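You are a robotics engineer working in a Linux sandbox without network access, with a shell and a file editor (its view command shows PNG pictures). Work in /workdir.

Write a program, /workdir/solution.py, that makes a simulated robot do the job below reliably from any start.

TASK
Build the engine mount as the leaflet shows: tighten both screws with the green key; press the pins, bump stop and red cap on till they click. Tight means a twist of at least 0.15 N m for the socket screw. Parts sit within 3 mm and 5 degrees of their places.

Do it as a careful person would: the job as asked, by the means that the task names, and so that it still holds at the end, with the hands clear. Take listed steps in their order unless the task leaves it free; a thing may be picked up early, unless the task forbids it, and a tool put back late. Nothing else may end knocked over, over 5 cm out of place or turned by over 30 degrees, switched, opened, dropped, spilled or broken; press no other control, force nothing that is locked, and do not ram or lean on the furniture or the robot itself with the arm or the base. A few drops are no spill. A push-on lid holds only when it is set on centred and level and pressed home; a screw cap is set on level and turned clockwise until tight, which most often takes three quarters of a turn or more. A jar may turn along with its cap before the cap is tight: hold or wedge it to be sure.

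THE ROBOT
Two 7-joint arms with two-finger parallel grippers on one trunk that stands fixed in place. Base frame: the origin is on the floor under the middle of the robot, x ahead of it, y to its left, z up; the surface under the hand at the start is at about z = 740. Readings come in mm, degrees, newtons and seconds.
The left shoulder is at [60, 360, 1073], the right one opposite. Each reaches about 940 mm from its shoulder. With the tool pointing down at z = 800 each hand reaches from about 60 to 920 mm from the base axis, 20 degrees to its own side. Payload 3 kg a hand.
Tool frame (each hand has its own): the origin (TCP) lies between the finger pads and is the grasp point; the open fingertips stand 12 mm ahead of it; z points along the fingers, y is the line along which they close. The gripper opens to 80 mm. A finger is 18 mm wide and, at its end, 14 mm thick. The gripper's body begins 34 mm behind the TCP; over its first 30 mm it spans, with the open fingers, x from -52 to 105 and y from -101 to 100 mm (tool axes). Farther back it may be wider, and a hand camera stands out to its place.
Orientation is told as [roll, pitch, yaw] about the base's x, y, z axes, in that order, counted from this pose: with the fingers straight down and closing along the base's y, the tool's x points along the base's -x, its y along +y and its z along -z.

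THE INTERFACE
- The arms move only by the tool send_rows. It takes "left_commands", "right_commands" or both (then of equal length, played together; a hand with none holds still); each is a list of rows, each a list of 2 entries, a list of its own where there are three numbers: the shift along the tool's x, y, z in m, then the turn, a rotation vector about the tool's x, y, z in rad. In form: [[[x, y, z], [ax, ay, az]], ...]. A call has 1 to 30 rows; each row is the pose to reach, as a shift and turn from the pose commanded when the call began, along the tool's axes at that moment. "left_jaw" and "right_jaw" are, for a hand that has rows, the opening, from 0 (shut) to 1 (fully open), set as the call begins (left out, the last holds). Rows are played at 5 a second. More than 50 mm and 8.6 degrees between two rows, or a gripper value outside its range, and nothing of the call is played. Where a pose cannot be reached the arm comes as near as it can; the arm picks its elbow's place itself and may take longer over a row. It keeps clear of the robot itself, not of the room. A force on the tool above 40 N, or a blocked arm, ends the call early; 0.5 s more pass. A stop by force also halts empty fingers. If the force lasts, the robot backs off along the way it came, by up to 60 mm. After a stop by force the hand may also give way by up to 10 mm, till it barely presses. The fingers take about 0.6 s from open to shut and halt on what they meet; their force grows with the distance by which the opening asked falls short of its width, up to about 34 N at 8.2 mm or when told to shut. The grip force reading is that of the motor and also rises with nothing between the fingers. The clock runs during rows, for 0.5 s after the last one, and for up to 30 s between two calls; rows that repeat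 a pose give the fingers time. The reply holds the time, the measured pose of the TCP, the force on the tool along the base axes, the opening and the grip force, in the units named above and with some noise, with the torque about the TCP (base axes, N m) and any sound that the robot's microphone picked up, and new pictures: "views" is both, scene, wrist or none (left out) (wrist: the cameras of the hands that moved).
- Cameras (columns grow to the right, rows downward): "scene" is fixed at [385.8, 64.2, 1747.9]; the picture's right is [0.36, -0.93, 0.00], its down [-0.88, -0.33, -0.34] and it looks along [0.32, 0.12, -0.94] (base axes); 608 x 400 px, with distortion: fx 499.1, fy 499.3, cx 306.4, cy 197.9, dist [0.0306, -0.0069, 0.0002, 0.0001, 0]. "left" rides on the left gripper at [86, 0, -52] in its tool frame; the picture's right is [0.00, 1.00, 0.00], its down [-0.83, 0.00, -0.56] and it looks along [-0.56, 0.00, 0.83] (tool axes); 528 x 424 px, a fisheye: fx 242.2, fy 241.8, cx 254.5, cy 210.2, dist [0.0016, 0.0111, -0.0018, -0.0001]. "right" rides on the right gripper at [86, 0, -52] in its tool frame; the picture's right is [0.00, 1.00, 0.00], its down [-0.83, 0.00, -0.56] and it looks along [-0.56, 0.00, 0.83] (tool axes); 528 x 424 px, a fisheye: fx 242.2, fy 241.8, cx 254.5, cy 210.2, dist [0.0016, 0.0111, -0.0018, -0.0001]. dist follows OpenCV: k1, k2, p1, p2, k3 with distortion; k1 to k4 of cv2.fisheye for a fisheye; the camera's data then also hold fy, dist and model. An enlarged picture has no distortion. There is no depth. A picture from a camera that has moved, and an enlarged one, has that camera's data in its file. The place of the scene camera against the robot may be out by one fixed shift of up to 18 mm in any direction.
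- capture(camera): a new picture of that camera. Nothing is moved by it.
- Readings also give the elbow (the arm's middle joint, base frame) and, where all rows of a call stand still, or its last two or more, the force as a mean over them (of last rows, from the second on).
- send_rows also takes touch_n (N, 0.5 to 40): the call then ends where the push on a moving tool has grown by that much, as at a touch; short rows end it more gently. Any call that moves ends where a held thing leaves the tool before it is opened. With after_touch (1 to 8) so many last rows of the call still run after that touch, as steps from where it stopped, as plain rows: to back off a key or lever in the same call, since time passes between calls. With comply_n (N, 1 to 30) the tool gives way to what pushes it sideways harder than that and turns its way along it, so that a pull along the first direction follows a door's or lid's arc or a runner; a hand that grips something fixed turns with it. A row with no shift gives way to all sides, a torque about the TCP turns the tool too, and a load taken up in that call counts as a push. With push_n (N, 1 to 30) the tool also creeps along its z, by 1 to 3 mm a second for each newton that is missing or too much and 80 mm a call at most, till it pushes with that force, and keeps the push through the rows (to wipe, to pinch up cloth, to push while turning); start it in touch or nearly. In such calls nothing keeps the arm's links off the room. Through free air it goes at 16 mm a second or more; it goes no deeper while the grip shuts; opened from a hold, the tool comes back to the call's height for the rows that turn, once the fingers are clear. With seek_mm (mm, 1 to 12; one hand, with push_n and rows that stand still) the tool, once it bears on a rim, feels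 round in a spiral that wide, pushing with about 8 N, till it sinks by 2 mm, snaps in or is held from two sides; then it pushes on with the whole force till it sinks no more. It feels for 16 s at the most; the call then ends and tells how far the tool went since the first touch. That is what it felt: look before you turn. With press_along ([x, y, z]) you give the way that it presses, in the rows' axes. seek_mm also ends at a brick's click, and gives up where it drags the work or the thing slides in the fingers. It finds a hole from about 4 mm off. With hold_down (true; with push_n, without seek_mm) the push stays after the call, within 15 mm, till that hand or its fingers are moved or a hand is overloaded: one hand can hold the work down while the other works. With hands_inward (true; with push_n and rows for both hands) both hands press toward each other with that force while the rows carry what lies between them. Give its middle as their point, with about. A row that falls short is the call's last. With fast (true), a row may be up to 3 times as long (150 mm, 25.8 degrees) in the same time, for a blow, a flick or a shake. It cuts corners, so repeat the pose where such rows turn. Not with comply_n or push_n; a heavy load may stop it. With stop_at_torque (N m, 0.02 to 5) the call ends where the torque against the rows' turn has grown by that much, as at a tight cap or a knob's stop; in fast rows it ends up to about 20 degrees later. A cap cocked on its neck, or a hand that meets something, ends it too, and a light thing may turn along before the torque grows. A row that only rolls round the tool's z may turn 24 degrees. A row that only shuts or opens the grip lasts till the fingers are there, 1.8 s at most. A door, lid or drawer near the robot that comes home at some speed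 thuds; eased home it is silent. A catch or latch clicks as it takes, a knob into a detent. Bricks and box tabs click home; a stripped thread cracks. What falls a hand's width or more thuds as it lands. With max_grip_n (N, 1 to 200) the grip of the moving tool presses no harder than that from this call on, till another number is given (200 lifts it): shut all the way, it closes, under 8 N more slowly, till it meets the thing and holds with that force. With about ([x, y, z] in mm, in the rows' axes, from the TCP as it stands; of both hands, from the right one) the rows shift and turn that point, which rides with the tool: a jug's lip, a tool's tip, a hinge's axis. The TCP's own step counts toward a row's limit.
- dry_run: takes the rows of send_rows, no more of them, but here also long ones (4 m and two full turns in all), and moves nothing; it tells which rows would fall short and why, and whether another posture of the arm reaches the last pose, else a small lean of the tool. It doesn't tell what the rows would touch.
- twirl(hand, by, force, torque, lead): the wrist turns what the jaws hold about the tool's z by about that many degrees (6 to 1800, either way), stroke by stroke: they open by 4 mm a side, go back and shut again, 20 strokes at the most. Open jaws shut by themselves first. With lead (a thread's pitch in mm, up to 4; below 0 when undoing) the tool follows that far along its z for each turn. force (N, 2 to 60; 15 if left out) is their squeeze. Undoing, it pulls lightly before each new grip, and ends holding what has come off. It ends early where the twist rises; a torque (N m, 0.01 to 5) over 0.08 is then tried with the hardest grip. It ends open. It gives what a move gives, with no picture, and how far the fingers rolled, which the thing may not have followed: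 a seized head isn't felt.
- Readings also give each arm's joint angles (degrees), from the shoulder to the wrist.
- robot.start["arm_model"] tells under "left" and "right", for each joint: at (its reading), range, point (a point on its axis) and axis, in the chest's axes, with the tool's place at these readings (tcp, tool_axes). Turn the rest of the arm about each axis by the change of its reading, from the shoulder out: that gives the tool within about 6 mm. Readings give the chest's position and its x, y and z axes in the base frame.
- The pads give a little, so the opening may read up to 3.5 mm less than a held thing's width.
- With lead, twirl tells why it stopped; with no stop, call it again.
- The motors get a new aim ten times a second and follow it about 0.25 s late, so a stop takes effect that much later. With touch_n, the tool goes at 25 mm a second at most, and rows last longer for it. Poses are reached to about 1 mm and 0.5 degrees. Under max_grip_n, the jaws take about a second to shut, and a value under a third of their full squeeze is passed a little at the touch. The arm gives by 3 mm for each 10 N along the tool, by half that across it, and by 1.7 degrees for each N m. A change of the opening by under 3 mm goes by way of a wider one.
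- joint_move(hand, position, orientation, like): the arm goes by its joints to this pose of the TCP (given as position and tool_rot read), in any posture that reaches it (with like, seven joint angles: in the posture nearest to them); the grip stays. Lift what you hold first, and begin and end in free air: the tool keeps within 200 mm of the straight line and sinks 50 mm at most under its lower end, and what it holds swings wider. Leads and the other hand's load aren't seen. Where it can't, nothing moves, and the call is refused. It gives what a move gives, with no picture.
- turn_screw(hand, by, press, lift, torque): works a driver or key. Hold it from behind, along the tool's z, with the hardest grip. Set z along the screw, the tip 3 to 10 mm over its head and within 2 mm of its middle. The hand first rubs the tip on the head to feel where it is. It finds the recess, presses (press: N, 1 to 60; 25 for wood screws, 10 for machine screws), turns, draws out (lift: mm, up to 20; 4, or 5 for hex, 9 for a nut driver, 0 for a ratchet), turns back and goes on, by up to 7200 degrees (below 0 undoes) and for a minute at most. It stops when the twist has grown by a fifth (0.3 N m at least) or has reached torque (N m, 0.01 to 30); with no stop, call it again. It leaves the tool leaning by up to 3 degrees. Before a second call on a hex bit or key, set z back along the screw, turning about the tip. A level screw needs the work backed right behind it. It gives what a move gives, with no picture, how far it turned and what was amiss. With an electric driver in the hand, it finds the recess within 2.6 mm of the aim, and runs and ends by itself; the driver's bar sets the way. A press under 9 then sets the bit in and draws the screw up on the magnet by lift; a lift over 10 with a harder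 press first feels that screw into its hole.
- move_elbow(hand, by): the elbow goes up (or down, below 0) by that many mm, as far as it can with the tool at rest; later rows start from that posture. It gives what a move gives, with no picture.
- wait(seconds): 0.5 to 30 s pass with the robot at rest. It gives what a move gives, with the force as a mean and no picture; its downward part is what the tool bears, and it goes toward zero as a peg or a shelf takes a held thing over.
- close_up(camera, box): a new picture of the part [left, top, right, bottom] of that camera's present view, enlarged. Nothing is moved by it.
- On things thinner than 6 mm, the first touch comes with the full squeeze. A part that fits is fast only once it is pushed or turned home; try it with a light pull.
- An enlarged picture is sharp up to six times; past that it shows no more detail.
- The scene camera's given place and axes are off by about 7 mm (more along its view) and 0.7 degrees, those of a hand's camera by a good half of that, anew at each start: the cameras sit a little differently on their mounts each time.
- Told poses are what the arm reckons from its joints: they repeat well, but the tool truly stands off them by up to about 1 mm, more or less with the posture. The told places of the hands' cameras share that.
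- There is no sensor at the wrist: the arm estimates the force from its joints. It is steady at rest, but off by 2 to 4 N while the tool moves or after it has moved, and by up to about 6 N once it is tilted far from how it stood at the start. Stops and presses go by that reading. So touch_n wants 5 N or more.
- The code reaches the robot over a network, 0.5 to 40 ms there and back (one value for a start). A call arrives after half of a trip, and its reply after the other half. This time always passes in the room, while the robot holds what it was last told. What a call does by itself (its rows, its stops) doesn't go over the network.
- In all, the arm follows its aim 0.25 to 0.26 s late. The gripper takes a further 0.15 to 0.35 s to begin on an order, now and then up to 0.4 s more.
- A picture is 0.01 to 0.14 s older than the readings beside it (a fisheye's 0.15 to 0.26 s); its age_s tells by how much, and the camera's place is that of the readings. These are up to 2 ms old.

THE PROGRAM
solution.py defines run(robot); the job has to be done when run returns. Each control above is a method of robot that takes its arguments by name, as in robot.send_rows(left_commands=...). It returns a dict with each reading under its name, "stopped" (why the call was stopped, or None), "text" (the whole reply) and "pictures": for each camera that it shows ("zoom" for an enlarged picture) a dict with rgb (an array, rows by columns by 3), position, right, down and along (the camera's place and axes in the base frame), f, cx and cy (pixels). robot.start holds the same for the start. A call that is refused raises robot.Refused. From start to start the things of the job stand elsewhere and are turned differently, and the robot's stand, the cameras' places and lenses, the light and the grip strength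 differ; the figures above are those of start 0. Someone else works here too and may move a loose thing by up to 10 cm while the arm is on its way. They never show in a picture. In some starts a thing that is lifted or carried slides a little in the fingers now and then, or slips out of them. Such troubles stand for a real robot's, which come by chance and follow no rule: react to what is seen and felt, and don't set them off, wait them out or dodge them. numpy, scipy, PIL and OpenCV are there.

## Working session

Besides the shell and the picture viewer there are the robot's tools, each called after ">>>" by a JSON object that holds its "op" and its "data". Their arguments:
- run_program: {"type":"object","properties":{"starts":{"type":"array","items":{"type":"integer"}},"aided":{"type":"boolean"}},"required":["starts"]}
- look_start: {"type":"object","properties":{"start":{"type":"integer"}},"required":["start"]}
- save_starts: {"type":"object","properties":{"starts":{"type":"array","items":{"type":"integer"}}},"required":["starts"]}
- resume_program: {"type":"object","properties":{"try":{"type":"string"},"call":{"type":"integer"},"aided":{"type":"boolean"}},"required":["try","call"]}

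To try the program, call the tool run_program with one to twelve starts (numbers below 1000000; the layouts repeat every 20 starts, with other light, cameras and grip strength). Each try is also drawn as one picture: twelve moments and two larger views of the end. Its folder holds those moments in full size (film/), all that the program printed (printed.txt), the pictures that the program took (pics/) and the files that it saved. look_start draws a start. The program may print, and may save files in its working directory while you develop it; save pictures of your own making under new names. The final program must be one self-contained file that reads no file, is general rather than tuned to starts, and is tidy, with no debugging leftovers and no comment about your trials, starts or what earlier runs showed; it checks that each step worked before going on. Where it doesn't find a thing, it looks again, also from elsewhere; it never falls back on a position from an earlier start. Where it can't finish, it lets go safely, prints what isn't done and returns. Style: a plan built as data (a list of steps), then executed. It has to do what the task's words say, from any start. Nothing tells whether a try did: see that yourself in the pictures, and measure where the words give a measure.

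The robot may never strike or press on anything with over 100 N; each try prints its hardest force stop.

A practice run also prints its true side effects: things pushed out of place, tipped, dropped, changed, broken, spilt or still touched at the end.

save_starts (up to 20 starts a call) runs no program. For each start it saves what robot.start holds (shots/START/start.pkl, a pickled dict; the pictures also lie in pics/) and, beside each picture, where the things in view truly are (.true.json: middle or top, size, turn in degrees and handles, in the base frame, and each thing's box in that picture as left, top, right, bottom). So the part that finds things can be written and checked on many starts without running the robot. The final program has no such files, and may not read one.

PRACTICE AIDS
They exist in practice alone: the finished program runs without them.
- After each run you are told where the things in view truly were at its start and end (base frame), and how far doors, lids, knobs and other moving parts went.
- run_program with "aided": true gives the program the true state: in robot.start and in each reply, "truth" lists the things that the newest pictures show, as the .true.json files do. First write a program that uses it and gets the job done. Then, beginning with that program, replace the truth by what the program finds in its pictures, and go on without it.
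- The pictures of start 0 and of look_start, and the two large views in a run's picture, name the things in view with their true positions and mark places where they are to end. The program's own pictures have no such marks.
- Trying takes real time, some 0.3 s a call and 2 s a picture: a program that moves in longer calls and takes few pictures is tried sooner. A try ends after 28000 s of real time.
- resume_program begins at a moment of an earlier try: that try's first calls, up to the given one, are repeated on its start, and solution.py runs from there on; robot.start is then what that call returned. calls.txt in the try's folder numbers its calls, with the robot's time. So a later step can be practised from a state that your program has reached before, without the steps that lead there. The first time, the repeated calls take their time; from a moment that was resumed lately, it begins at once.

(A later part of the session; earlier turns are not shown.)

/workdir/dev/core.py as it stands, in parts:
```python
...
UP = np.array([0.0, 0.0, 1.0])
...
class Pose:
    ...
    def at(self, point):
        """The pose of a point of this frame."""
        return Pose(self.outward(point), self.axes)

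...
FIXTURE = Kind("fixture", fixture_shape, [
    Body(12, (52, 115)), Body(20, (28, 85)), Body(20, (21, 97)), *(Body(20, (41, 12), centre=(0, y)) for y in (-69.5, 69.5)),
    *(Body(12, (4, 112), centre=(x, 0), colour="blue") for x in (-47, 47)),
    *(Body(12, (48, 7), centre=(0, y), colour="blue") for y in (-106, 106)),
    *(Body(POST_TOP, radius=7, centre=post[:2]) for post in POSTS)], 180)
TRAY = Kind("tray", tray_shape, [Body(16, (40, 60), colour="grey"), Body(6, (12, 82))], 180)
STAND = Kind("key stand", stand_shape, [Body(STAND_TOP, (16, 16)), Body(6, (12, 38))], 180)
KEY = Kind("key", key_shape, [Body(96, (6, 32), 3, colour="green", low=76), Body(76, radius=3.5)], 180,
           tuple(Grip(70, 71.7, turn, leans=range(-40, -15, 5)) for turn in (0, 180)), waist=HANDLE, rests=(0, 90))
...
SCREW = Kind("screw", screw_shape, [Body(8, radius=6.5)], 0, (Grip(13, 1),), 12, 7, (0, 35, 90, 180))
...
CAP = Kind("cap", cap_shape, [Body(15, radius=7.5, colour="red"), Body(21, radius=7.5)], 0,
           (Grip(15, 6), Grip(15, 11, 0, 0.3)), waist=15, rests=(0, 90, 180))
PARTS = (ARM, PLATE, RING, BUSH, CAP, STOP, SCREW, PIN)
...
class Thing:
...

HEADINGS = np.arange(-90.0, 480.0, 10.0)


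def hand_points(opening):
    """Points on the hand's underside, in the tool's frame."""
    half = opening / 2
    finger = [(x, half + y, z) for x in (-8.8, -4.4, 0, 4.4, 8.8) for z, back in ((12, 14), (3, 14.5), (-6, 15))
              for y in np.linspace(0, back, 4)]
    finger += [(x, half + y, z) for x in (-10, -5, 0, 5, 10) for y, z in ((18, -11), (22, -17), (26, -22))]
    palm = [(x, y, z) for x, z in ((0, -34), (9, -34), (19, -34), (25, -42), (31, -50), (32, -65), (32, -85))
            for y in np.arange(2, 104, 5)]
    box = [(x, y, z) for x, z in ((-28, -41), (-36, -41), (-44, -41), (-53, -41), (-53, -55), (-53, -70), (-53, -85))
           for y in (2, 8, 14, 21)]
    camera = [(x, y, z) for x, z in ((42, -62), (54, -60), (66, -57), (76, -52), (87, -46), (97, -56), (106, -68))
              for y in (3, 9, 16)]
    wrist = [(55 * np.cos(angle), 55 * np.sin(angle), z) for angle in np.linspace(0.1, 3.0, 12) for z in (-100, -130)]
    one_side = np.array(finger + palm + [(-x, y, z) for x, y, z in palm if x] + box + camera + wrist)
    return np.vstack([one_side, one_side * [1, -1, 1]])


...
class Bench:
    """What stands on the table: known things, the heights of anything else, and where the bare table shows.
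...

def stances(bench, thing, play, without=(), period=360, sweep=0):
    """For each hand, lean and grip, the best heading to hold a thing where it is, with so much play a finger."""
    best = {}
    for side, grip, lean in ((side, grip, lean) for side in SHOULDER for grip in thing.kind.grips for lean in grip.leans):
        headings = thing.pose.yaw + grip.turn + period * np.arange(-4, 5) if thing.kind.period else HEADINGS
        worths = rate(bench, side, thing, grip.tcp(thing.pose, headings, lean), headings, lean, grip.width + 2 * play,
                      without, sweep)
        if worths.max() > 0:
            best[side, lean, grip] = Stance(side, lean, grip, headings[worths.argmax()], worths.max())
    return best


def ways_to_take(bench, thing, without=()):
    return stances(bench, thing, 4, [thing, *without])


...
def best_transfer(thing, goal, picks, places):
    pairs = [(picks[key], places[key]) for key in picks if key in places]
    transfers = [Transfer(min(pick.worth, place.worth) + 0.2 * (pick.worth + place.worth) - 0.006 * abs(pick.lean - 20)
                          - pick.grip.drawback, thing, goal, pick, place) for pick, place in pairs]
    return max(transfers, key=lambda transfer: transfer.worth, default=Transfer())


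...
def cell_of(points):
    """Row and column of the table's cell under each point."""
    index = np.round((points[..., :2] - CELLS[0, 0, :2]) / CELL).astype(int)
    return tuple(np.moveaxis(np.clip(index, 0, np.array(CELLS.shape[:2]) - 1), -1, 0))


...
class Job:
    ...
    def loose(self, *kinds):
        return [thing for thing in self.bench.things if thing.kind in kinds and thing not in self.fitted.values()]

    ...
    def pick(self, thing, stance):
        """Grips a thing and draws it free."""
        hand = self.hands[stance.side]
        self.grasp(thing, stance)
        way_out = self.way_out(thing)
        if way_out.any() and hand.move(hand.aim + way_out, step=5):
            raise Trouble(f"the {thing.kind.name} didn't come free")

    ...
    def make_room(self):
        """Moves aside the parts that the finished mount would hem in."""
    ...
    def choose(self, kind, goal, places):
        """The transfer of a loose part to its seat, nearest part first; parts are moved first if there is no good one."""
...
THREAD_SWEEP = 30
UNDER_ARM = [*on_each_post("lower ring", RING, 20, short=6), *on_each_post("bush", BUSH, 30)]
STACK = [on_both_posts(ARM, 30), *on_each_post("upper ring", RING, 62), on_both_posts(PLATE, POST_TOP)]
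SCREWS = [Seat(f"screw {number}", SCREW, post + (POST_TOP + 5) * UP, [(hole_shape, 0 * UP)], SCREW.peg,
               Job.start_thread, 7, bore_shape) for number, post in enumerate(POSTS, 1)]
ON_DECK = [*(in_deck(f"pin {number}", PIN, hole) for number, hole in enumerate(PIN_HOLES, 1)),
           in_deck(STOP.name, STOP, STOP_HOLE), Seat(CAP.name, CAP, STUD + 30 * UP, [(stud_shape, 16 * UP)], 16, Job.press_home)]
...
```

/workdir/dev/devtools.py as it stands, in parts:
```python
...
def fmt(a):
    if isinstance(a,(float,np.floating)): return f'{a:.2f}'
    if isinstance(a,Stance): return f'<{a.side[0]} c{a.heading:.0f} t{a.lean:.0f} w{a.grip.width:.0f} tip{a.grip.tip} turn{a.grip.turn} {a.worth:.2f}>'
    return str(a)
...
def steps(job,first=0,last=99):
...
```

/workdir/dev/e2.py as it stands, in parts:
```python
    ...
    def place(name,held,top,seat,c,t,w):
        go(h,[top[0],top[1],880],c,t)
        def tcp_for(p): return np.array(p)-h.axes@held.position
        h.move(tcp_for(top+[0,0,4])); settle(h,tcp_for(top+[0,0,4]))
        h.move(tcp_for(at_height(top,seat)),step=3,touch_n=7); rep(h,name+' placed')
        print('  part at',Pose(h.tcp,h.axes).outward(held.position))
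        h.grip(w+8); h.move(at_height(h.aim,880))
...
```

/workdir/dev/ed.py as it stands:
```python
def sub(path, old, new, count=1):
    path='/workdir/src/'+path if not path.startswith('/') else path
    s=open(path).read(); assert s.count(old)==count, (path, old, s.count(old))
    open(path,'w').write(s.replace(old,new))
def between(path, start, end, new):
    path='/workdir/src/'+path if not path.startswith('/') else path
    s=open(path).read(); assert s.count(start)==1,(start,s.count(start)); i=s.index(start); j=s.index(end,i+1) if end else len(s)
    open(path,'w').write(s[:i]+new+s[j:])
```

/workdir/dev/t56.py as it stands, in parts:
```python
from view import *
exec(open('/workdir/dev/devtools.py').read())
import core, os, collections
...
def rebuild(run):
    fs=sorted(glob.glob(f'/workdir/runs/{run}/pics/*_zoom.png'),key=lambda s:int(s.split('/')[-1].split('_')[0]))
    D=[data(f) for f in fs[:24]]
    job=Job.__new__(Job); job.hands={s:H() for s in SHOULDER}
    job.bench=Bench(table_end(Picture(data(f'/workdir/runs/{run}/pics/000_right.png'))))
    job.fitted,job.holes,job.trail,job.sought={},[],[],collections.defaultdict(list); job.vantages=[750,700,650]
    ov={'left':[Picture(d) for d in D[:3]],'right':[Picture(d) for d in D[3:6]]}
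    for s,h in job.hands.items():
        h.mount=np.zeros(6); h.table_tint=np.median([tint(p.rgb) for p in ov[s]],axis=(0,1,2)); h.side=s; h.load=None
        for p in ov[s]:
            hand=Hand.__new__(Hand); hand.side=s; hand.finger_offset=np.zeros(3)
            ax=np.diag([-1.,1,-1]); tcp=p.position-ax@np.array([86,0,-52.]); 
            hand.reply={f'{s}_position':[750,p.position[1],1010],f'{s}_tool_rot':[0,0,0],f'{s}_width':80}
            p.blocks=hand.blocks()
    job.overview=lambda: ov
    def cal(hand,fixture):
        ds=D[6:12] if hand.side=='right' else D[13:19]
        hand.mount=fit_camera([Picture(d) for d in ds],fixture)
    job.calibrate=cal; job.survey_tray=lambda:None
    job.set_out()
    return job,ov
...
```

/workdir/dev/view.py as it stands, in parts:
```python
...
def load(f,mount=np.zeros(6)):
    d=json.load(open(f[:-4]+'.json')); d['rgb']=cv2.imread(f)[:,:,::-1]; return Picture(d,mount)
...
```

```bash
cd /workdir && cat src/55_fallen.py
```

```text
# ---------------------------------------------------------------- things that have fallen

def edge_maps(pictures, things):
    """For each picture, the steepness of its edges over each cell, and which cells it sees past the movable things."""
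    blocks = [block for thing in things if thing.kind.grips for block in thing.blocks(4)]
    behind = (CELLS + (CELLS - picture.position) * [1, 1, 0] * 12 / (picture.position[2] - TABLE - 12) for picture in pictures)
    seen = np.array([picture.sees(points, blocks) for picture, points in zip(pictures, behind)])
    return seen * [picture.sample(picture.project(CELLS + 12 * UP), picture.steepness) for picture in pictures], seen


def new_spots(kind, before, after, holes, fitted):
    """The places, likeliest for this kind first, with edges that are new but for emptied holes and fitted parts."""
    growth = after[0] - 1.3 * ndimage.maximum_filter(before[0], (1, 3, 3)) - 0.04
    novelty = np.clip(growth, 0, 0.15).sum(0) / np.maximum(after[1].sum(0), 1.5)
    for gap in [np.linalg.norm((CELLS - hole)[..., :2], axis=-1) for hole in holes] + [part.clearance(CELLS) for part in fitted]:
        novelty[gap < 8] = 0
    novelty[np.min([np.linalg.norm((CELLS - shoulder)[..., :2], axis=-1) for shoulder in SHOULDER.values()], axis=0) > 930] = 0
    novelty = ndimage.gaussian_filter(novelty, (3 + kind.size / 5) / CELL)
    while novelty.max() > 0.01:
        spot = CELLS[np.unravel_index(novelty.argmax(), novelty.shape)]
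        yield spot + 10 * UP
        novelty[np.linalg.norm(CELLS - spot, axis=-1) < 18 + kind.size] = 0


def resting(kind, point, yaw, tilt):
    """The pose of a thing that rests on the table with its waist over a point, tilted toward a bearing."""
    pose = Pose(point, spin(yaw) @ turned([0, tilt, 0])).at(-kind.waist * UP)
    return Pose(pose.position + (TABLE - Thing(kind, pose).lowest()) * UP, pose.axes)


def may_be_waist(kind, picture, places):
    """Whether a picture allows the waist of a thing to be at these places: the key's handle has to show green."""
    return (picture.shows("green", places[None])[0] > 0.5) & picture.covers(picture.project(places)) | (kind is not KEY)


def guess_fallen(kind, outlines, point, others):
    """Rough poses, about its waist, of a thing near this point, for each way to rest and each sector of bearings."""
    shape, step = placed(kind.shape, Pose(-kind.waist * UP)), 1.2 + kind.size / 50

    def best(views, poses, shifts):
        places = poses[0].position + shifts
        room = np.min([other.clearance(places * [1, 1, other.kind is not kind]) for other in others], axis=0)
        shifts = shifts[(room >= min(room.max(), 0)) & may_be_waist(kind, views[0].picture, places)]
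        return search(shape, views, poses, shifts, step) if len(shifts) else None

    for tilt in kind.rests:
        span = 360 if tilt % 180 else max(kind.period, 1)
        for sector, lift in itertools.product(range(0, span, 30), (2, 16, 44)):
            poses = [resting(kind, point, yaw, tilt).at(kind.waist * UP) for yaw in range(sector, min(sector + 30, span), 5)]
            floor = poses[0].position[2]
            pose = best(outlines[:1], poses, grid([12 + kind.size] * 2 + [0], step) + lift * UP)
            if pose:
                ray = outlines[0].picture.position - pose.position
                rises = np.arange(max(floor - pose.position[2] - 1, -16), 20, step)[:, None, None] * ray / ray[2]
                yield best(outlines, [pose], (grid([step, step, 0], step) + rises).reshape(-1, 3)) or pose


def settled(thing, others):
    """A thing that shows almost on the table, or on the top of another, set right on it."""
    gaps = [other.pose.position[2] + body.top - thing.lowest() for other in others for body in other.kind.bodies
            if body.distance(other.pose.inward(thing.pose.position)) < 5]
    gap = next((gap for gap in [TABLE - thing.lowest(), *gaps] if -1.5 < gap < 3.5), 0)
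    return Thing(thing.kind, Pose(thing.pose.position + gap * UP, thing.pose.axes))


def fit_fallen(kind, pictures, point, others):
    """A thing that has come to rest somehow near this point, clear of others, and how well it shows (0 to 1).

    The first picture is from overhead.
    """
    shape, step = placed(kind.shape, Pose(-kind.waist * UP)), 1.2 + kind.size / 50
    outlines, fits = [Outlines(picture, point) for picture in pictures], [(0, 0, None)]

    def score(pose, tolerance):
        return np.mean([outline.scores(shape, pose, np.zeros((1, 3)), tolerance) for outline in outlines])

    def raised(pose, gap):
        return Pose(pose.position + max(TABLE + gap - Thing(kind, pose.at(-kind.waist * UP)).lowest(), 0) * UP, pose.axes)

    for pose in sorted(guess_fallen(kind, outlines, point, others), key=lambda pose: -score(pose, step))[:10]:
        for lean, spacing, tolerance in ((24, 8, step), (8, 4, step / 2), (3, 1.5, 0.5)):
            leans = [raised(pose.changed(np.array([0, 0, 0, *turn])), 2.5 * tolerance - 0.5)
                     for turn in grid([lean, lean, 0], spacing)]
            pose = search(shape, outlines, leans, tolerance * grid([2, 2, 3], 1), tolerance)
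        pose, _ = refine(shape, pictures, pose, [2, 2, 2, 4, 4, 4 * (kind.period > 0)], step / 2)
        share = 0.7 * score(pose, 0.5) + 0.3 * np.mean([agreement(shape, picture, pose) for picture in pictures])
        length = sum(len(shape(pose.inward(picture.position))) for picture in pictures)
        thing = Thing(kind, pose.at(-kind.waist * UP))
        known = any(other.kind is kind and other.clearance(pose.position[None] * [1, 1, 0])[0] < -2 for other in others)
        allowed = sum(may_be_waist(kind, picture, pose.position[None]) for picture in pictures) > 1
        if allowed and not known and thing.lowest() > TABLE - 3.5:
            fits.append(((share - 0.3) * np.sqrt(length), share, settled(thing, others)))
    _, share, thing = max(fits, key=lambda fit: fit[0])
    return thing, share


def as_it_lies(thing):
    """A fallen thing as an upright one of a kind of its own, with its origin under its waist and its top toward x."""
    kind, pose, usual = thing.kind, thing.pose, min(thing.kind.grips, key=lambda grip: grip.width)
    top, waist = pose.axes[:, 2], pose.outward(kind.waist * UP)
    yaw = bearing(pose.spun(usual.turn).axes[:, 1]) - 90 if kind.period else bearing(top)
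    yaw += 180 * (kind is KEY and abs(wrap(yaw - bearing(top))) > 90)
    pitch = np.degrees(np.arctan2(top @ spin(yaw)[:, 0], top[2]))
    pitch = 90 * round(pitch / 90) if abs(wrap(pitch, 90)) < 6 else pitch
    depth = min(waist[2] - thing.lowest(), 8)
    frame, period = Pose(waist - depth * UP, spin(yaw)), 360 if kind.period or pitch % 180 else 0
    ways = {(grip.width, (grip.turn - usual.turn + turn) % 360) for grip in kind.grips if grip.place == (0, 0)
            for turn in (0, 180)[:1 + (period > 0)]}
    grips = [Grip(width, tip, turn, 0.03 * tip + 0.002 * width, leans=range(-35, 55, 5))
             for width, turn in sorted(ways) for tip in (1.5, 3, depth - 2, depth) if tip > 1]
    corners = frame.inward([*thing.frame(0), *pose.outward(4 * CUBE - kind.peg * UP)])
    low, high = corners.min(0), corners.max(0)
    body = Body(high[2], (high - low)[:2] / 2, centre=(high + low)[:2] / 2, low=low[2])
    squared = Pose(depth * UP, turned([0, pitch, 0])).at(-kind.waist * UP).spun(-usual.turn)
    return Thing(Kind(kind.name, placed(kind.shape, frame.relative(pose)), [body], period, tuple(grips), inner=squared), frame)


def rough_grips(fallen):
    """Grips from any side, good enough to move a fallen thing."""
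    outline, step = fallen.kind.shape(np.array([1.0, 0, 5000]))[:, :3], 22 if fallen.kind.radius > 40 else 5
    for turn, aside in itertools.product(range(0, fallen.kind.period, 15), (0, -step, step)):
        along, across, _ = (outline @ spin(turn)).T
        across = across[np.abs(along - aside) < 10.5]
        if len(across) > 10 and np.ptp(across) < 70:
            width, place = np.ptp(across), spin(turn)[:2, :2] @ [aside, (across.min() + across.max()) / 2]
            drawback = 0.3 + 0.004 * abs(wrap(turn, 90)) + 0.05 * (aside != 0)
            yield Grip(width, 1.5, turn, drawback, tuple(place), (-15, 0, 15, 30), max(width - 5, 5))


def regarded(held, kind, other):
    """The pose of a held thing of a fallen kind, as one of another kind."""
    held = held.carrying(kind.inner)
    return held.carrying(other.inner.inverse()) if other.inner else held


def best_turnover(bench, fallen, picks, goal):
    """The best transfer by which a fallen thing, taken in one of these stances, comes to stand or lie like the goal."""
    best, askew = Transfer(0), 0.15 if len(goal.kind.rests) > 1 or goal.kind.inner else 0.45
    shorts = np.linspace(0, 18, 10) if goal.kind.inner else np.linspace(0, max(6, goal.kind.peg - 4), 5)
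    for pick in sorted(picks, key=lambda pick: pick.grip.drawback - pick.worth):
        tool = Pose(pick.grip.tcp(fallen.pose, pick.heading, pick.lean), tool_axes(pick.heading, pick.lean))
        held = regarded(tool.relative(Pose(fallen.pose.position, spin(pick.heading - pick.grip.turn))), fallen.kind, goal.kind)
        lean = upright_lean(held)
        for short in shorts if abs(held.axes[1, 2]) < askew and -50 < lean < 60 else ():
            merit = 1 - pick.grip.drawback - 0.03 * short - 0.001 * abs(lean - 10)
            if pick.worth * merit > best.worth:
                raised = Thing(goal.kind, goal.pose.at(short * UP))
                headings, worths = ways_to_set(bench, pick.side, raised, held, pick.grip.width, 180)
                place = replace(pick, lean=lean, heading=headings[worths.argmax()], worth=worths.max())
                transfer = Transfer(min(pick.worth, place.worth) * merit, fallen, goal, pick, place, short)
                best = max(best, transfer, key=lambda transfer: transfer.worth)
    return best


def homeward(bench, fallen, homes):
    """The best transfer by which a fallen thing comes to stand at one of its homes."""
    picks = ways_to_take(bench, fallen).values()
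    return max([Transfer(0)] + [best_turnover(bench, fallen, picks, home) for home in homes], key=lambda transfer: transfer.worth)


def turnover(bench, thing, fallen, homes):
    """The transfer that stands a fallen thing at a home, or else lays it in the open, so that it can go there next."""
    kind, best = thing.kind, homeward(bench, fallen, homes)
    if best.worth > 0.25:
        return best
    fallen.kind.grips += tuple(rough_grips(fallen))
    picks, least = ways_to_take(bench, fallen).values(), best.worth + 0.1 * (best.worth > 0)
    near = np.array([700, np.clip(thing.pose.position[1], -200, 200), TABLE])
    spots = itertools.islice(bench.free_spots(Thing(replace(kind, period=0), thing.pose), near), 8)
    tilts = [rest for rest in kind.rests if 40 < rest < thing.pose.tilt - 30] + [thing.pose.tilt]
    for tilt, spot, toward in itertools.product(tilts, spots, range(0, 360, 45)):
        waist = spot.position + spin(toward) @ [kind.waist - (kind.height - kind.peg) / 2, 0, 0]
        lying = as_it_lies(Thing(kind, resting(kind, waist, toward, tilt)))
        detour = best_turnover(bench, fallen, picks, lying)
        if detour.worth > least:
            worth = min(detour.worth, max(homeward(bench, lying, homes).worth, 0.05 * (tilt != tilts[-1])))
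            best, least = (detour, worth) if worth > least else (best, least)
        if least >= 0.3:
            break
    return best
```

```bash
cd /workdir && cat > tmp/e.py <<'EOF'
import sys; sys.path.insert(0,'/workdir/dev')
from ed import *
sub('45_plan.py','''HEADINGS = np.arange(-90.0, 480.0, 10.0)


def hand_points''','''def hand_points''')
sub('45_plan.py','''def stances(bench, thing, play, without=(), period=360, sweep=0):
    """For each hand, lean and grip, the best heading to hold a thing where it is, with so much play a finger."""
    best = {}
''','''def stances(bench, thing, play, without=(), period=360, sweep=0, step=10.0):
    """For each hand, lean and grip, the best heading to hold a thing where it is, with so much play a finger."""
    best, all_round = {}, np.arange(-90, 480, step)
''')
sub('45_plan.py','if thing.kind.period else HEADINGS','if thing.kind.period else all_round')
sub('45_plan.py','''    return stances(bench, thing, 4, [thing, *without])
''','''    """The stances for gripping a thing; round a thing that is hard to get at, headings are tried in finer steps."""
    ways = stances(bench, thing, 4, [thing, *without])
    if thing.kind.period or any(way.worth >= 0.4 for way in ways.values()):
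        return ways
    return stances(bench, thing, 4, [thing, *without], step=2.5)
''')
EOF
python3 tmp/e.py && cat src/[0-9]*.py > dev/core.py && sed -n 1,8p src/45_plan.py && cd dev && cat > t58.py <<'EOF'
from t56 import *
for run in sys.argv[1:]:
    try:
        job,ov=rebuild(run); b=job.bench
        pickle.dump((b.wall,[(t.kind.name,t.pose.position,t.pose.axes) for t in b.things],b.clutter,b.bare),open(f'/workdir/tmp/bench_{int(run.split("start")[1])%20}.pkl','wb'))
        print(run,len(b.things),flush=True)
    except Exception as e: print(run,'ERR',repr(e),flush=True)
EOF
export OMP_NUM_THREADS=1 OPENBLAS_NUM_THREADS=1
(python3 t58.py 044_start100 044_start101 044_start102 044_start103 044_start104 044_start105 044_start106 044_start107 044_start108 044_start109 > ../tmp/r1.txt 2>&1 &
python3 t58.py 044_start110 044_start111 043_start112 041_start53 040_start74 043_start115 042_start76 040_start77 040_start78 039_start79 > ../tmp/r2.txt 2>&1 & wait); cat ../tmp/r1.txt ../tmp/r2.txt
```

```text
# ---------------------------------------------------------------- choosing how to hold things

def hand_points(opening):
    """Points on the hand's underside, in the tool's frame."""
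    half = opening / 2
    finger = [(x, half + y, z) for x in (-8.8, -4.4, 0, 4.4, 8.8) for z, back in ((12, 14), (3, 14.5), (-6, 15))
044_start100 13
044_start101 13
044_start102 13
044_start103 13
044_start104 13
044_start105 13
044_start106 13
044_start107 13
044_start108 13
044_start109 13
044_start110 13
044_start111 13
043_start112 13
041_start53 13
040_start74 ERR Trouble('the fixture, the tray or the key is not in sight')
043_start115 13
042_start76 ERR FileNotFoundError(2, 'No such file or directory')
040_start77 13
040_start78 13
039_start79 13
```

```bash
cd /workdir/dev && export OMP_NUM_THREADS=1 OPENBLAS_NUM_THREADS=1; ls ../runs/040_start74/pics | head -30 | tr '\n' ' '; head -12 ../runs/040_start74/printed.txt | cut -c1-160; (python3 t58.py 039_start74 & python3 t58.py 040_start76 & wait)
cat > t59.py <<'EOF'
"""planning only: every layout, with noise, and optionally one loose part moved by up to 100 mm"""
from view import *
exec(open('/workdir/dev/devtools.py').read())
import core, time, collections
core.note=lambda *a,**k:None
K={k.name:k for k in (FIXTURE,TRAY,STAND,KEY,*PARTS)}
def make(n,rng,noise=1.0):
    wall,things,cl,bare=pickle.load(open(f'/workdir/tmp/bench_{n}.pkl','rb'))
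    b=Bench(wall,[Thing(K[k],Pose(p+[*rng.normal(0,noise,2),0],a)) for k,p,a in things],[],cl,bare)
    job=Job.__new__(Job); job.bench=b; job.fitted={}; job.holes=[]; job.hands={}
    job.fixture,job.tray,job.stand=b.things[:3]; job.log=[]
    def carry(t): job.log.append(f'{t.thing.kind.name[:4]}>{min(t.pick.worth,t.place.worth):.2f}'); job.low=min(job.low,t.pick.worth,t.place.worth); t.thing.pose=t.goal
    job.carry=carry; job.low=9
    return job
def fit(job,seat):
    goal=job.fixture.pose.at(seat.place)
    places=stances(job.bench,Thing(seat.kind,goal.at(seat.short*UP)),2.5,period=seat.kind.period,sweep=THREAD_SWEEP*(seat.kind is SCREW))
    if seat.kind.peg:
        job.log.append(f'{seat.name[:3]}(p{max([p.worth for p in places.values()],default=0):.2f})'); th=Thing(seat.kind,goal); job.bench.things.append(th)
    else:
        t=job.choose(seat.kind,goal,places); th=t.thing; th.pose=goal
        job.log.append(f'{seat.kind.name[:4]}:{t.pick.worth:.2f}/{t.place.worth:.2f}'); job.low=min(job.low,t.pick.worth,t.place.worth)
    job.fitted[seat.name]=th
def go(job):
    try:
        for s in UNDER_ARM: fit(job,s)
        job.make_room()
        for s in STACK+SCREWS+ON_DECK: fit(job,s)
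    except Trouble as e: job.log.append('FAIL '+str(e)); job.low=-1
if __name__=='__main__':
    for n in map(int,sys.argv[2:]):
        t=time.time(); job=make(n,np.random.default_rng(int(sys.argv[1]))); go(job)
        print(n,f'low {job.low:.2f}',' '.join(l for l in job.log if '(p' not in l or float(l[-5:-1])<.4),f'{time.time()-t:.0f}s',flush=True)
EOF
(python3 t59.py 1 0 1 2 3 4 5 6 7 8 9 > ../tmp/r1.txt 2>&1 & python3 t59.py 1 10 11 12 13 14 15 16 17 18 19 > ../tmp/r2.txt 2>&1 & wait); cat ../tmp/r1.txt ../tmp/r2.txt
```

```text
000_left.json 000_left.png 000_right.json 000_right.png 000_scene.json 000_scene.png 005_zoom.json 005_zoom.png 008_zoom.json 008_zoom.png 012_zoom.json 012_zoom.png 017_zoom.json 017_zoom.png 020_zoom.json 020_zoom.png 024_zoom.json 024_zoom.png 028_zoom.json 028_zoom.png 032_zoom.json 032_zoom.png 035_zoom.json 035_zoom.png 039_zoom.json 039_zoom.png 043_zoom.json 043_zoom.png 046_zoom.json 046_zoom.png fit the bush 1: the bush is no longer where it was
fit the bush 2: the bush is no longer where it was
fit the bush 2: no bush is in sight
fit the bush 2: the fingers missed the bush
fit the bush 2: the bush is no longer where it was
fit the bush 2: the bush is no longer where it was
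FAILED 4 fit the bush 2
039_start74 ERR Trouble('the fixture, the tray or the key is not in sight')
040_start76 13
0 low 0.32 ring:0.98/0.98 ring:0.98/0.97 bush:1.00/0.99 bush:1.00/0.97 cast:1.00/0.32 ring:0.98/0.98 ring:0.98/0.97 plat:1.00/0.98 cap:0.96/0.89 13s
1 low 0.28 ring:0.98/0.98 ring:0.98/0.98 bush:0.98/0.99 bush:0.28/0.99 cast:1.00/0.99 ring:0.96/0.98 ring:0.98/0.98 plat:1.00/0.99 cap:0.99/0.98 26s
2 low 0.34 ring:0.98/0.98 ring:0.98/0.98 bush:0.96/0.34 bush:0.99/0.99 cast:1.00/0.98 ring:0.98/0.98 ring:0.98/0.98 plat:1.00/0.99 cap:1.00/0.98 13s
3 low 0.29 ring:0.98/0.98 ring:0.50/0.99 bush:1.00/0.98 bush:1.00/0.29 cast:0.99/0.53 ring:0.92/0.98 ring:0.98/0.66 plat:1.00/1.00 cap:1.00/0.98 9s
4 low 0.26 ring:0.98/0.98 ring:0.98/0.98 bush:0.77/0.37 bush:1.00/0.99 ring>0.26 cast:1.00/0.99 ring:0.96/0.98 ring:0.98/0.98 plat:1.00/0.99 cap:1.00/0.98 27s
5 low -1.00 ring:0.98/0.98 ring:0.80/0.99 bush:1.00/0.96 bush:1.00/0.99 cast:1.00/0.98 ring:0.98/0.96 ring:0.98/0.98 plat:1.00/1.00 FAIL the hands find no way to bring a cap to its seat 12s
6 low 0.51 ring:0.97/0.98 ring:0.96/0.91 bush:1.00/0.99 bush:1.00/0.99 cast:1.00/0.51 ring:0.98/0.98 ring:0.98/0.97 plat:1.00/0.99 cap:1.00/0.96 12s
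7 low 0.32 ring:0.32/0.86 ring:0.65/0.99 bush:1.00/0.99 bush>0.99 bush:1.00/0.99 cap>0.98 cast:0.97/0.98 ring:0.98/0.98 ring>0.98 ring:0.98/0.98 plat:1.00/1.00 cap:1.00/0.98 22s
8 low 0.80 ring:0.98/0.98 ring:0.98/0.98 bush:1.00/0.99 bush:0.80/0.99 cast:0.98/0.98 ring:0.98/0.96 ring>0.86 ring:0.98/0.98 plat:1.00/1.00 cap:1.00/0.98 14s
9 low 0.60 ring:0.98/0.97 ring:0.98/0.98 bush:1.00/0.98 bush:0.99/0.99 cast:1.00/0.60 ring:0.98/0.96 ring:0.98/0.63 plat:1.00/1.00 cap:1.00/0.98 15s
10 low 0.74 ring:0.98/0.99 ring:0.98/0.98 bush:1.00/0.99 bush>1.00 bush:1.00/0.99 cast:1.00/0.98 ring:0.98/0.96 ring>0.98 ring:0.98/0.98 plat:1.00/1.00 cap:0.74/0.79 16s
11 low 0.51 ring:0.98/0.98 ring:0.98/0.97 bush:1.00/0.99 bush:1.00/0.97 cast:1.00/0.51 ring:0.98/0.98 ring:0.98/0.97 plat:1.00/1.00 cap:0.99/0.88 11s
12 low 0.51 ring:0.98/0.98 ring:0.98/0.98 bush:1.00/0.99 bush:1.00/0.97 cast:1.00/0.51 ring:0.98/0.98 ring:0.98/0.97 plat:1.00/1.00 cap:0.85/0.90 11s
13 low 0.49 ring:0.96/0.98 ring:0.98/0.98 bush:0.98/0.99 bush>1.00 bush:1.00/0.99 cast:1.00/0.97 ring:0.49/0.95 ring>0.98 ring:0.98/0.98 plat:1.00/1.00 cap:1.00/0.98 14s
Traceback (most recent call last):
  File "/workdir/dev/t59.py", line 32, in <module>
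    t=time.time(); job=make(n,np.random.default_rng(int(sys.argv[1]))); go(job)
                       ~~~~^^^^^^^^^^^^^^^^^^^^^^^^^^^^^^^^^^^^^^^^^^^
  File "/workdir/dev/t59.py", line 8, in make
    wall,things,cl,bare=pickle.load(open(f'/workdir/tmp/bench_{n}.pkl','rb'))
                                    ~~~~^^^^^^^^^^^^^^^^^^^^^^^^^^^^^^^^^^^^
FileNotFoundError: [Errno 2] No such file or directory: '/workdir/tmp/bench_14.pkl'
```

```bash
cd /workdir/dev && export OMP_NUM_THREADS=1 OPENBLAS_NUM_THREADS=1; sed -i 's/\[750,p.position\[1\],1010\]/[700,p.position[1],1010]/' t56.py; cat > t60.py <<'EOF'
from t59 import *
job=make(5,np.random.default_rng(1)); b=job.bench
print(b.wall,[(t.kind.name,t.pose.position[:2].round().tolist()) for t in b.things],job.fixture.pose.yaw)
cap=job.loose(CAP)[0]
def rep(tag):
    w=sorted(ways_to_take(b,cap).values(),key=lambda s:-s.worth); print(tag,len(w),[fmt(s) for s in w[:3]])
rep('start')
for s in UNDER_ARM: fit(job,s)
rep('under')
core.note=lambda *a,**k:print(*(fmt(x) for x in a)) if a[0]=='room' else None
job.make_room(); rep('room')
for s in STACK+SCREWS+ON_DECK[:3]: fit(job,s); rep(s.name)
seat=ON_DECK[3]; goal=job.fixture.pose.at(seat.place)
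places=stances(b,Thing(seat.kind,goal),2.5,period=0); print([fmt(s) for s in places.values()])
print(cap.pose.position); print(b.clutter[cell_of(cap.pose.position[:2]+np.array([[[x,y] for x in range(-60,61,10)] for y in range(-60,61,10)],float))])
EOF
(python3 t58.py 040_start74 > ../tmp/r2.txt; python3 t59.py 1 14 15 16 17 18 19 >> ../tmp/r2.txt 2>&1) & python3 t60.py; wait; cat ../tmp/r2.txt; cat ../runs/044_start105/printed.txt
```

```text
-732.0 [('fixture', [819.0, -108.0]), ('tray', [739.0, -335.0]), ('key stand', [861.0, -328.0]), ('key', [858.0, -328.0]), ('cast arm', [646.0, -70.0]), ('plate', [616.0, -265.0]), ('ring', [720.0, 194.0]), ('ring', [645.0, 180.0]), ('ring', [809.0, 145.0]), ('ring', [730.0, 82.0]), ('bush', [665.0, 123.0]), ('bush', [809.0, 73.0]), ('cap', [898.0, -329.0])] 0.096164698297332
start 0 []
under 0 []
room 0 []
cast arm 0 []
upper ring 1 0 []
upper ring 2 0 []
plate 0 []
screw 1 0 []
screw 2 0 []
pin 1 0 []
pin 2 0 []
bump stop 0 []
['<l c-60 t25 w15 tip6 turn0 0.44>', '<l c-50 t30 w15 tip6 turn0 0.32>', '<l c-50 t35 w15 tip6 turn0 0.24>', '<l c-50 t40 w15 tip6 turn0 0.17>', '<l c-60 t25 w15 tip11 turn0 0.50>', '<l c-60 t30 w15 tip11 turn0 0.50>', '<l c-50 t35 w15 tip11 turn0 0.50>', '<l c-50 t40 w15 tip11 turn0 0.50>', '<l c-50 t45 w15 tip11 turn0 0.47>', '<r c240 t-10 w15 tip6 turn0 0.95>', '<r c240 t-5 w15 tip6 turn0 0.85>', '<r c230 t0 w15 tip6 turn0 0.47>', '<r c300 t5 w15 tip6 turn0 0.85>', '<r c300 t10 w15 tip6 turn0 0.94>', '<r c300 t15 w15 tip6 turn0 0.98>', '<r c300 t20 w15 tip6 turn0 0.98>', '<r c70 t25 w15 tip6 turn0 0.80>', '<r c70 t30 w15 tip6 turn0 0.86>', '<r c70 t35 w15 tip6 turn0 0.79>', '<r c60 t40 w15 tip6 turn0 0.97>', '<r c70 t45 w15 tip6 turn0 0.98>', '<r c250 t-10 w15 tip11 turn0 0.98>', '<r c270 t-5 w15 tip11 turn0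 0.98>', '<r c270 t0 w15 tip11 turn0 0.98>', '<r c270 t5 w15 tip11 turn0 0.98>', '<r c290 t10 w15 tip11 turn0 0.98>', '<r c280 t15 w15 tip11 turn0 0.98>', '<r c280 t20 w15 tip11 turn0 0.98>', '<r c280 t25 w15 tip11 turn0 0.98>', '<r c290 t30 w15 tip11 turn0 0.98>', '<r c70 t35 w15 tip11 turn0 0.98>', '<r c70 t40 w15 tip11 turn0 0.98>', '<r c310 t45 w15 tip11 turn0 0.98>']
[ 898.05 -328.62  740.  ]
[[0. 0. 0. 0. 0. 0. 0. 0. 0. 0. 0. 0. 0.]
 [0. 0. 0. 0. 0. 0. 0. 0. 0. 0. 0. 0. 0.]
 [0. 0. 0. 0. 0. 0. 0. 0. 0. 0. 0. 0. 0.]
 [0. 0. 0. 0. 0. 0. 0. 0. 0. 0. 0. 0. 0.]
 [0. 0. 0. 0. 0. 0. 0. 0. 0. 0. 0. 0. 0.]
 [0. 0. 0. 0. 0. 0. 0. 0. 0. 0. 0. 0. 0.]
 [0. 0. 0. 0. 0. 0. 0. 0. 0. 0. 0. 0. 0.]
 [0. 0. 0. 0. 0. 0. 0. 0. 0. 0. 0. 0. 0.]
 [0. 0. 0. 0. 0. 0. 0. 0. 0. 0. 0. 0. 0.]
 [0. 0. 0. 0. 0. 0. 0. 0. 0. 0. 0. 0. 0.]
 [0. 0. 0. 0. 0. 0. 0. 0. 0. 0. 0. 0. 0.]
 [0. 0. 0. 0. 0. 0. 0. 0. 0. 0. 0. 0. 0.]
 [0. 0. 0. 0. 0. 0. 0. 0. 0. 0. 0. 0. 0.]]
040_start74 13
14 low 0.41 ring:0.44/0.41 ring:0.45/0.81 bush:1.00/0.68 bush:1.00/0.98 cast:1.00/0.51 ring:0.98/0.53 ring>0.73 ring:0.98/0.98 plat:0.98/0.98 cap:0.98/0.96 9s
15 low 0.43 ring:0.98/0.98 ring:0.98/0.98 bush:1.00/0.99 bush:1.00/0.97 cast:0.43/0.51 ring:0.98/0.98 ring:0.98/0.97 plat:1.00/0.99 cap:1.00/0.97 12s
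16 low 0.46 ring:0.98/0.98 ring:0.98/0.98 bush:0.99/0.99 bush:1.00/0.99 cast:1.00/0.98 ring:0.46/0.92 ring>0.98 ring:0.98/0.98 plat:1.00/1.00 cap:1.00/0.98 16s
17 low 0.50 ring:0.98/0.87 ring>0.97 ring:0.98/0.98 bush:1.00/0.99 bush:1.00/0.99 cast:0.99/0.98 ring:0.50/0.96 ring>0.97 ring:0.98/0.98 plat:1.00/1.00 cap:1.00/0.98 15s
18 low 0.51 ring:0.98/0.98 ring:0.98/0.93 bush:1.00/0.99 bush:1.00/0.97 cast:0.52/0.51 ring:0.98/0.98 ring:0.98/0.97 plat:1.00/0.99 cap:0.99/0.97 11s
19 low 0.51 ring:0.98/0.98 ring:0.98/0.97 bush:1.00/0.99 bush:1.00/0.97 cast:0.99/0.51 ring:0.98/0.98 ring:0.98/0.97 plat:1.00/0.98 cap:1.00/0.93 8s
fit the lower ring 1: the ring is no longer where it was
the engine mount is built
```

```bash
cd /workdir && python3 dev/strip.py && python3 -m py_compile solution.py && diff bak/final_1.py solution.py; cp solution.py bak/final_2.py; cp -r src bak/src_m; ls runs | sed 's/.*start//' | sort -n | uniq | tr '\n' ' '
```

```text
2305 lines; longest 132 ; over 130: 1
unused in fixture_shape {'eye'}
unused in finger_shape {'eye'}
unused in tray_shape {'eye'}
unused in stand_shape {'eye'}
unused in post_shape {'eye'}
unused in stud_shape {'eye'}
unused in hole_shape {'eye'}
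unused in bore_shape {'eye'}
994,996d993
< HEADINGS = np.arange(-90.0, 480.0, 10.0)
< 
< 
1110c1107
< def stances(bench, thing, play, without=(), period=360, sweep=0):
---
> def stances(bench, thing, play, without=(), period=360, sweep=0, step=10.0):
1112c1109
<     best = {}
---
>     best, all_round = {}, np.arange(-90, 480, step)
1114c1111
<         headings = thing.pose.yaw + grip.turn + period * np.arange(-4, 5) if thing.kind.period else HEADINGS
---
>         headings = thing.pose.yaw + grip.turn + period * np.arange(-4, 5) if thing.kind.period else all_round
1123c1120,1124
<     return stances(bench, thing, 4, [thing, *without])
---
>     """The stances for gripping a thing; round a thing that is hard to get at, headings are tried in finer steps."""
>     ways = stances(bench, thing, 4, [thing, *without])
>     if thing.kind.period or any(way.worth >= 0.4 for way in ways.values()):
>         return ways
>     return stances(bench, thing, 4, [thing, *without], step=2.5)
0 1 2 3 4 5 6 7 8 9 14 21 22 23 25 26 27 28 29 30 31 32 33 34 35 36 37 38 39 40 41 42 43 44 45 46 47 48 49 50 51 52 53 54 59 60 61 63 66 67 69 70 71 72 73 74 75 76 77 78 79 82 85 100 101 102 103 104 105 106 107 108 109 110 111 112 115 
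```

```bash
cd /workdir && python3 - <<'EOF'
import sys; sys.path.insert(0,'/workdir/dev')
from ed import *
sub('45_plan.py','''    """The stances for gripping a thing; round a thing that is hard to get at, headings are tried in finer steps."""''','''    """The stances for gripping a thing; if it is round and hard to get at, headings are tried in finer steps."""''')
EOF
awk 'length>130{print FILENAME": "FNR": "$0}' solution.py; grep -n "stances(self.bench, Thing(KEY, home)" src/60_job.py
```

```text
solution.py: 2111:             transfers = (best_transfer(key, home, ways_to_take(self.bench, key), stances(self.bench, Thing(KEY, home), 2.5, [key]))
639:            transfers = (best_transfer(key, home, ways_to_take(self.bench, key), stances(self.bench, Thing(KEY, home), 2.5, [key]))
```

```bash
cd /workdir && python3 - <<'EOF'
import sys; sys.path.insert(0,'/workdir/dev')
from ed import *
sub('60_job.py','''            transfers = (best_transfer(key, home, ways_to_take(self.bench, key), stances(self.bench, Thing(KEY, home), 2.5, [key]))
''','''            picks = ways_to_take(self.bench, key)
            transfers = (best_transfer(key, home, picks, stances(self.bench, Thing(KEY, home), 2.5, [key]))
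''')
EOF
python3 dev/strip.py | head -1 && python3 -m py_compile solution.py && cp solution.py bak/final_2.py && rm -rf bak/src_m && cp -r src bak/src_m && cat src/[0-9]*.py > dev/core.py && sed -n 2104,2118p solution.py
```

```text
2306 lines; longest 131 ; over 130: 0

    def return_key(self):
        """Sets the key into its stand as it stood, unless it is there."""
        if self.key_holder():
            self.put_back(self.key_holder(), self.key_home)
        key = self.standing_key()
        if np.linalg.norm(key.pose.position - self.key_home.position) > 8:
            picks = ways_to_take(self.bench, key)
            transfers = (best_transfer(key, home, picks, stances(self.bench, Thing(KEY, home), 2.5, [key]))
                         for home in (self.key_home, self.key_home.spun(180)))
            transfer = next((transfer for transfer in transfers if transfer.thing), None)
            if not transfer:
                raise Trouble("the hands find no way to bring the key to its stand")
            self.carry(transfer)
```

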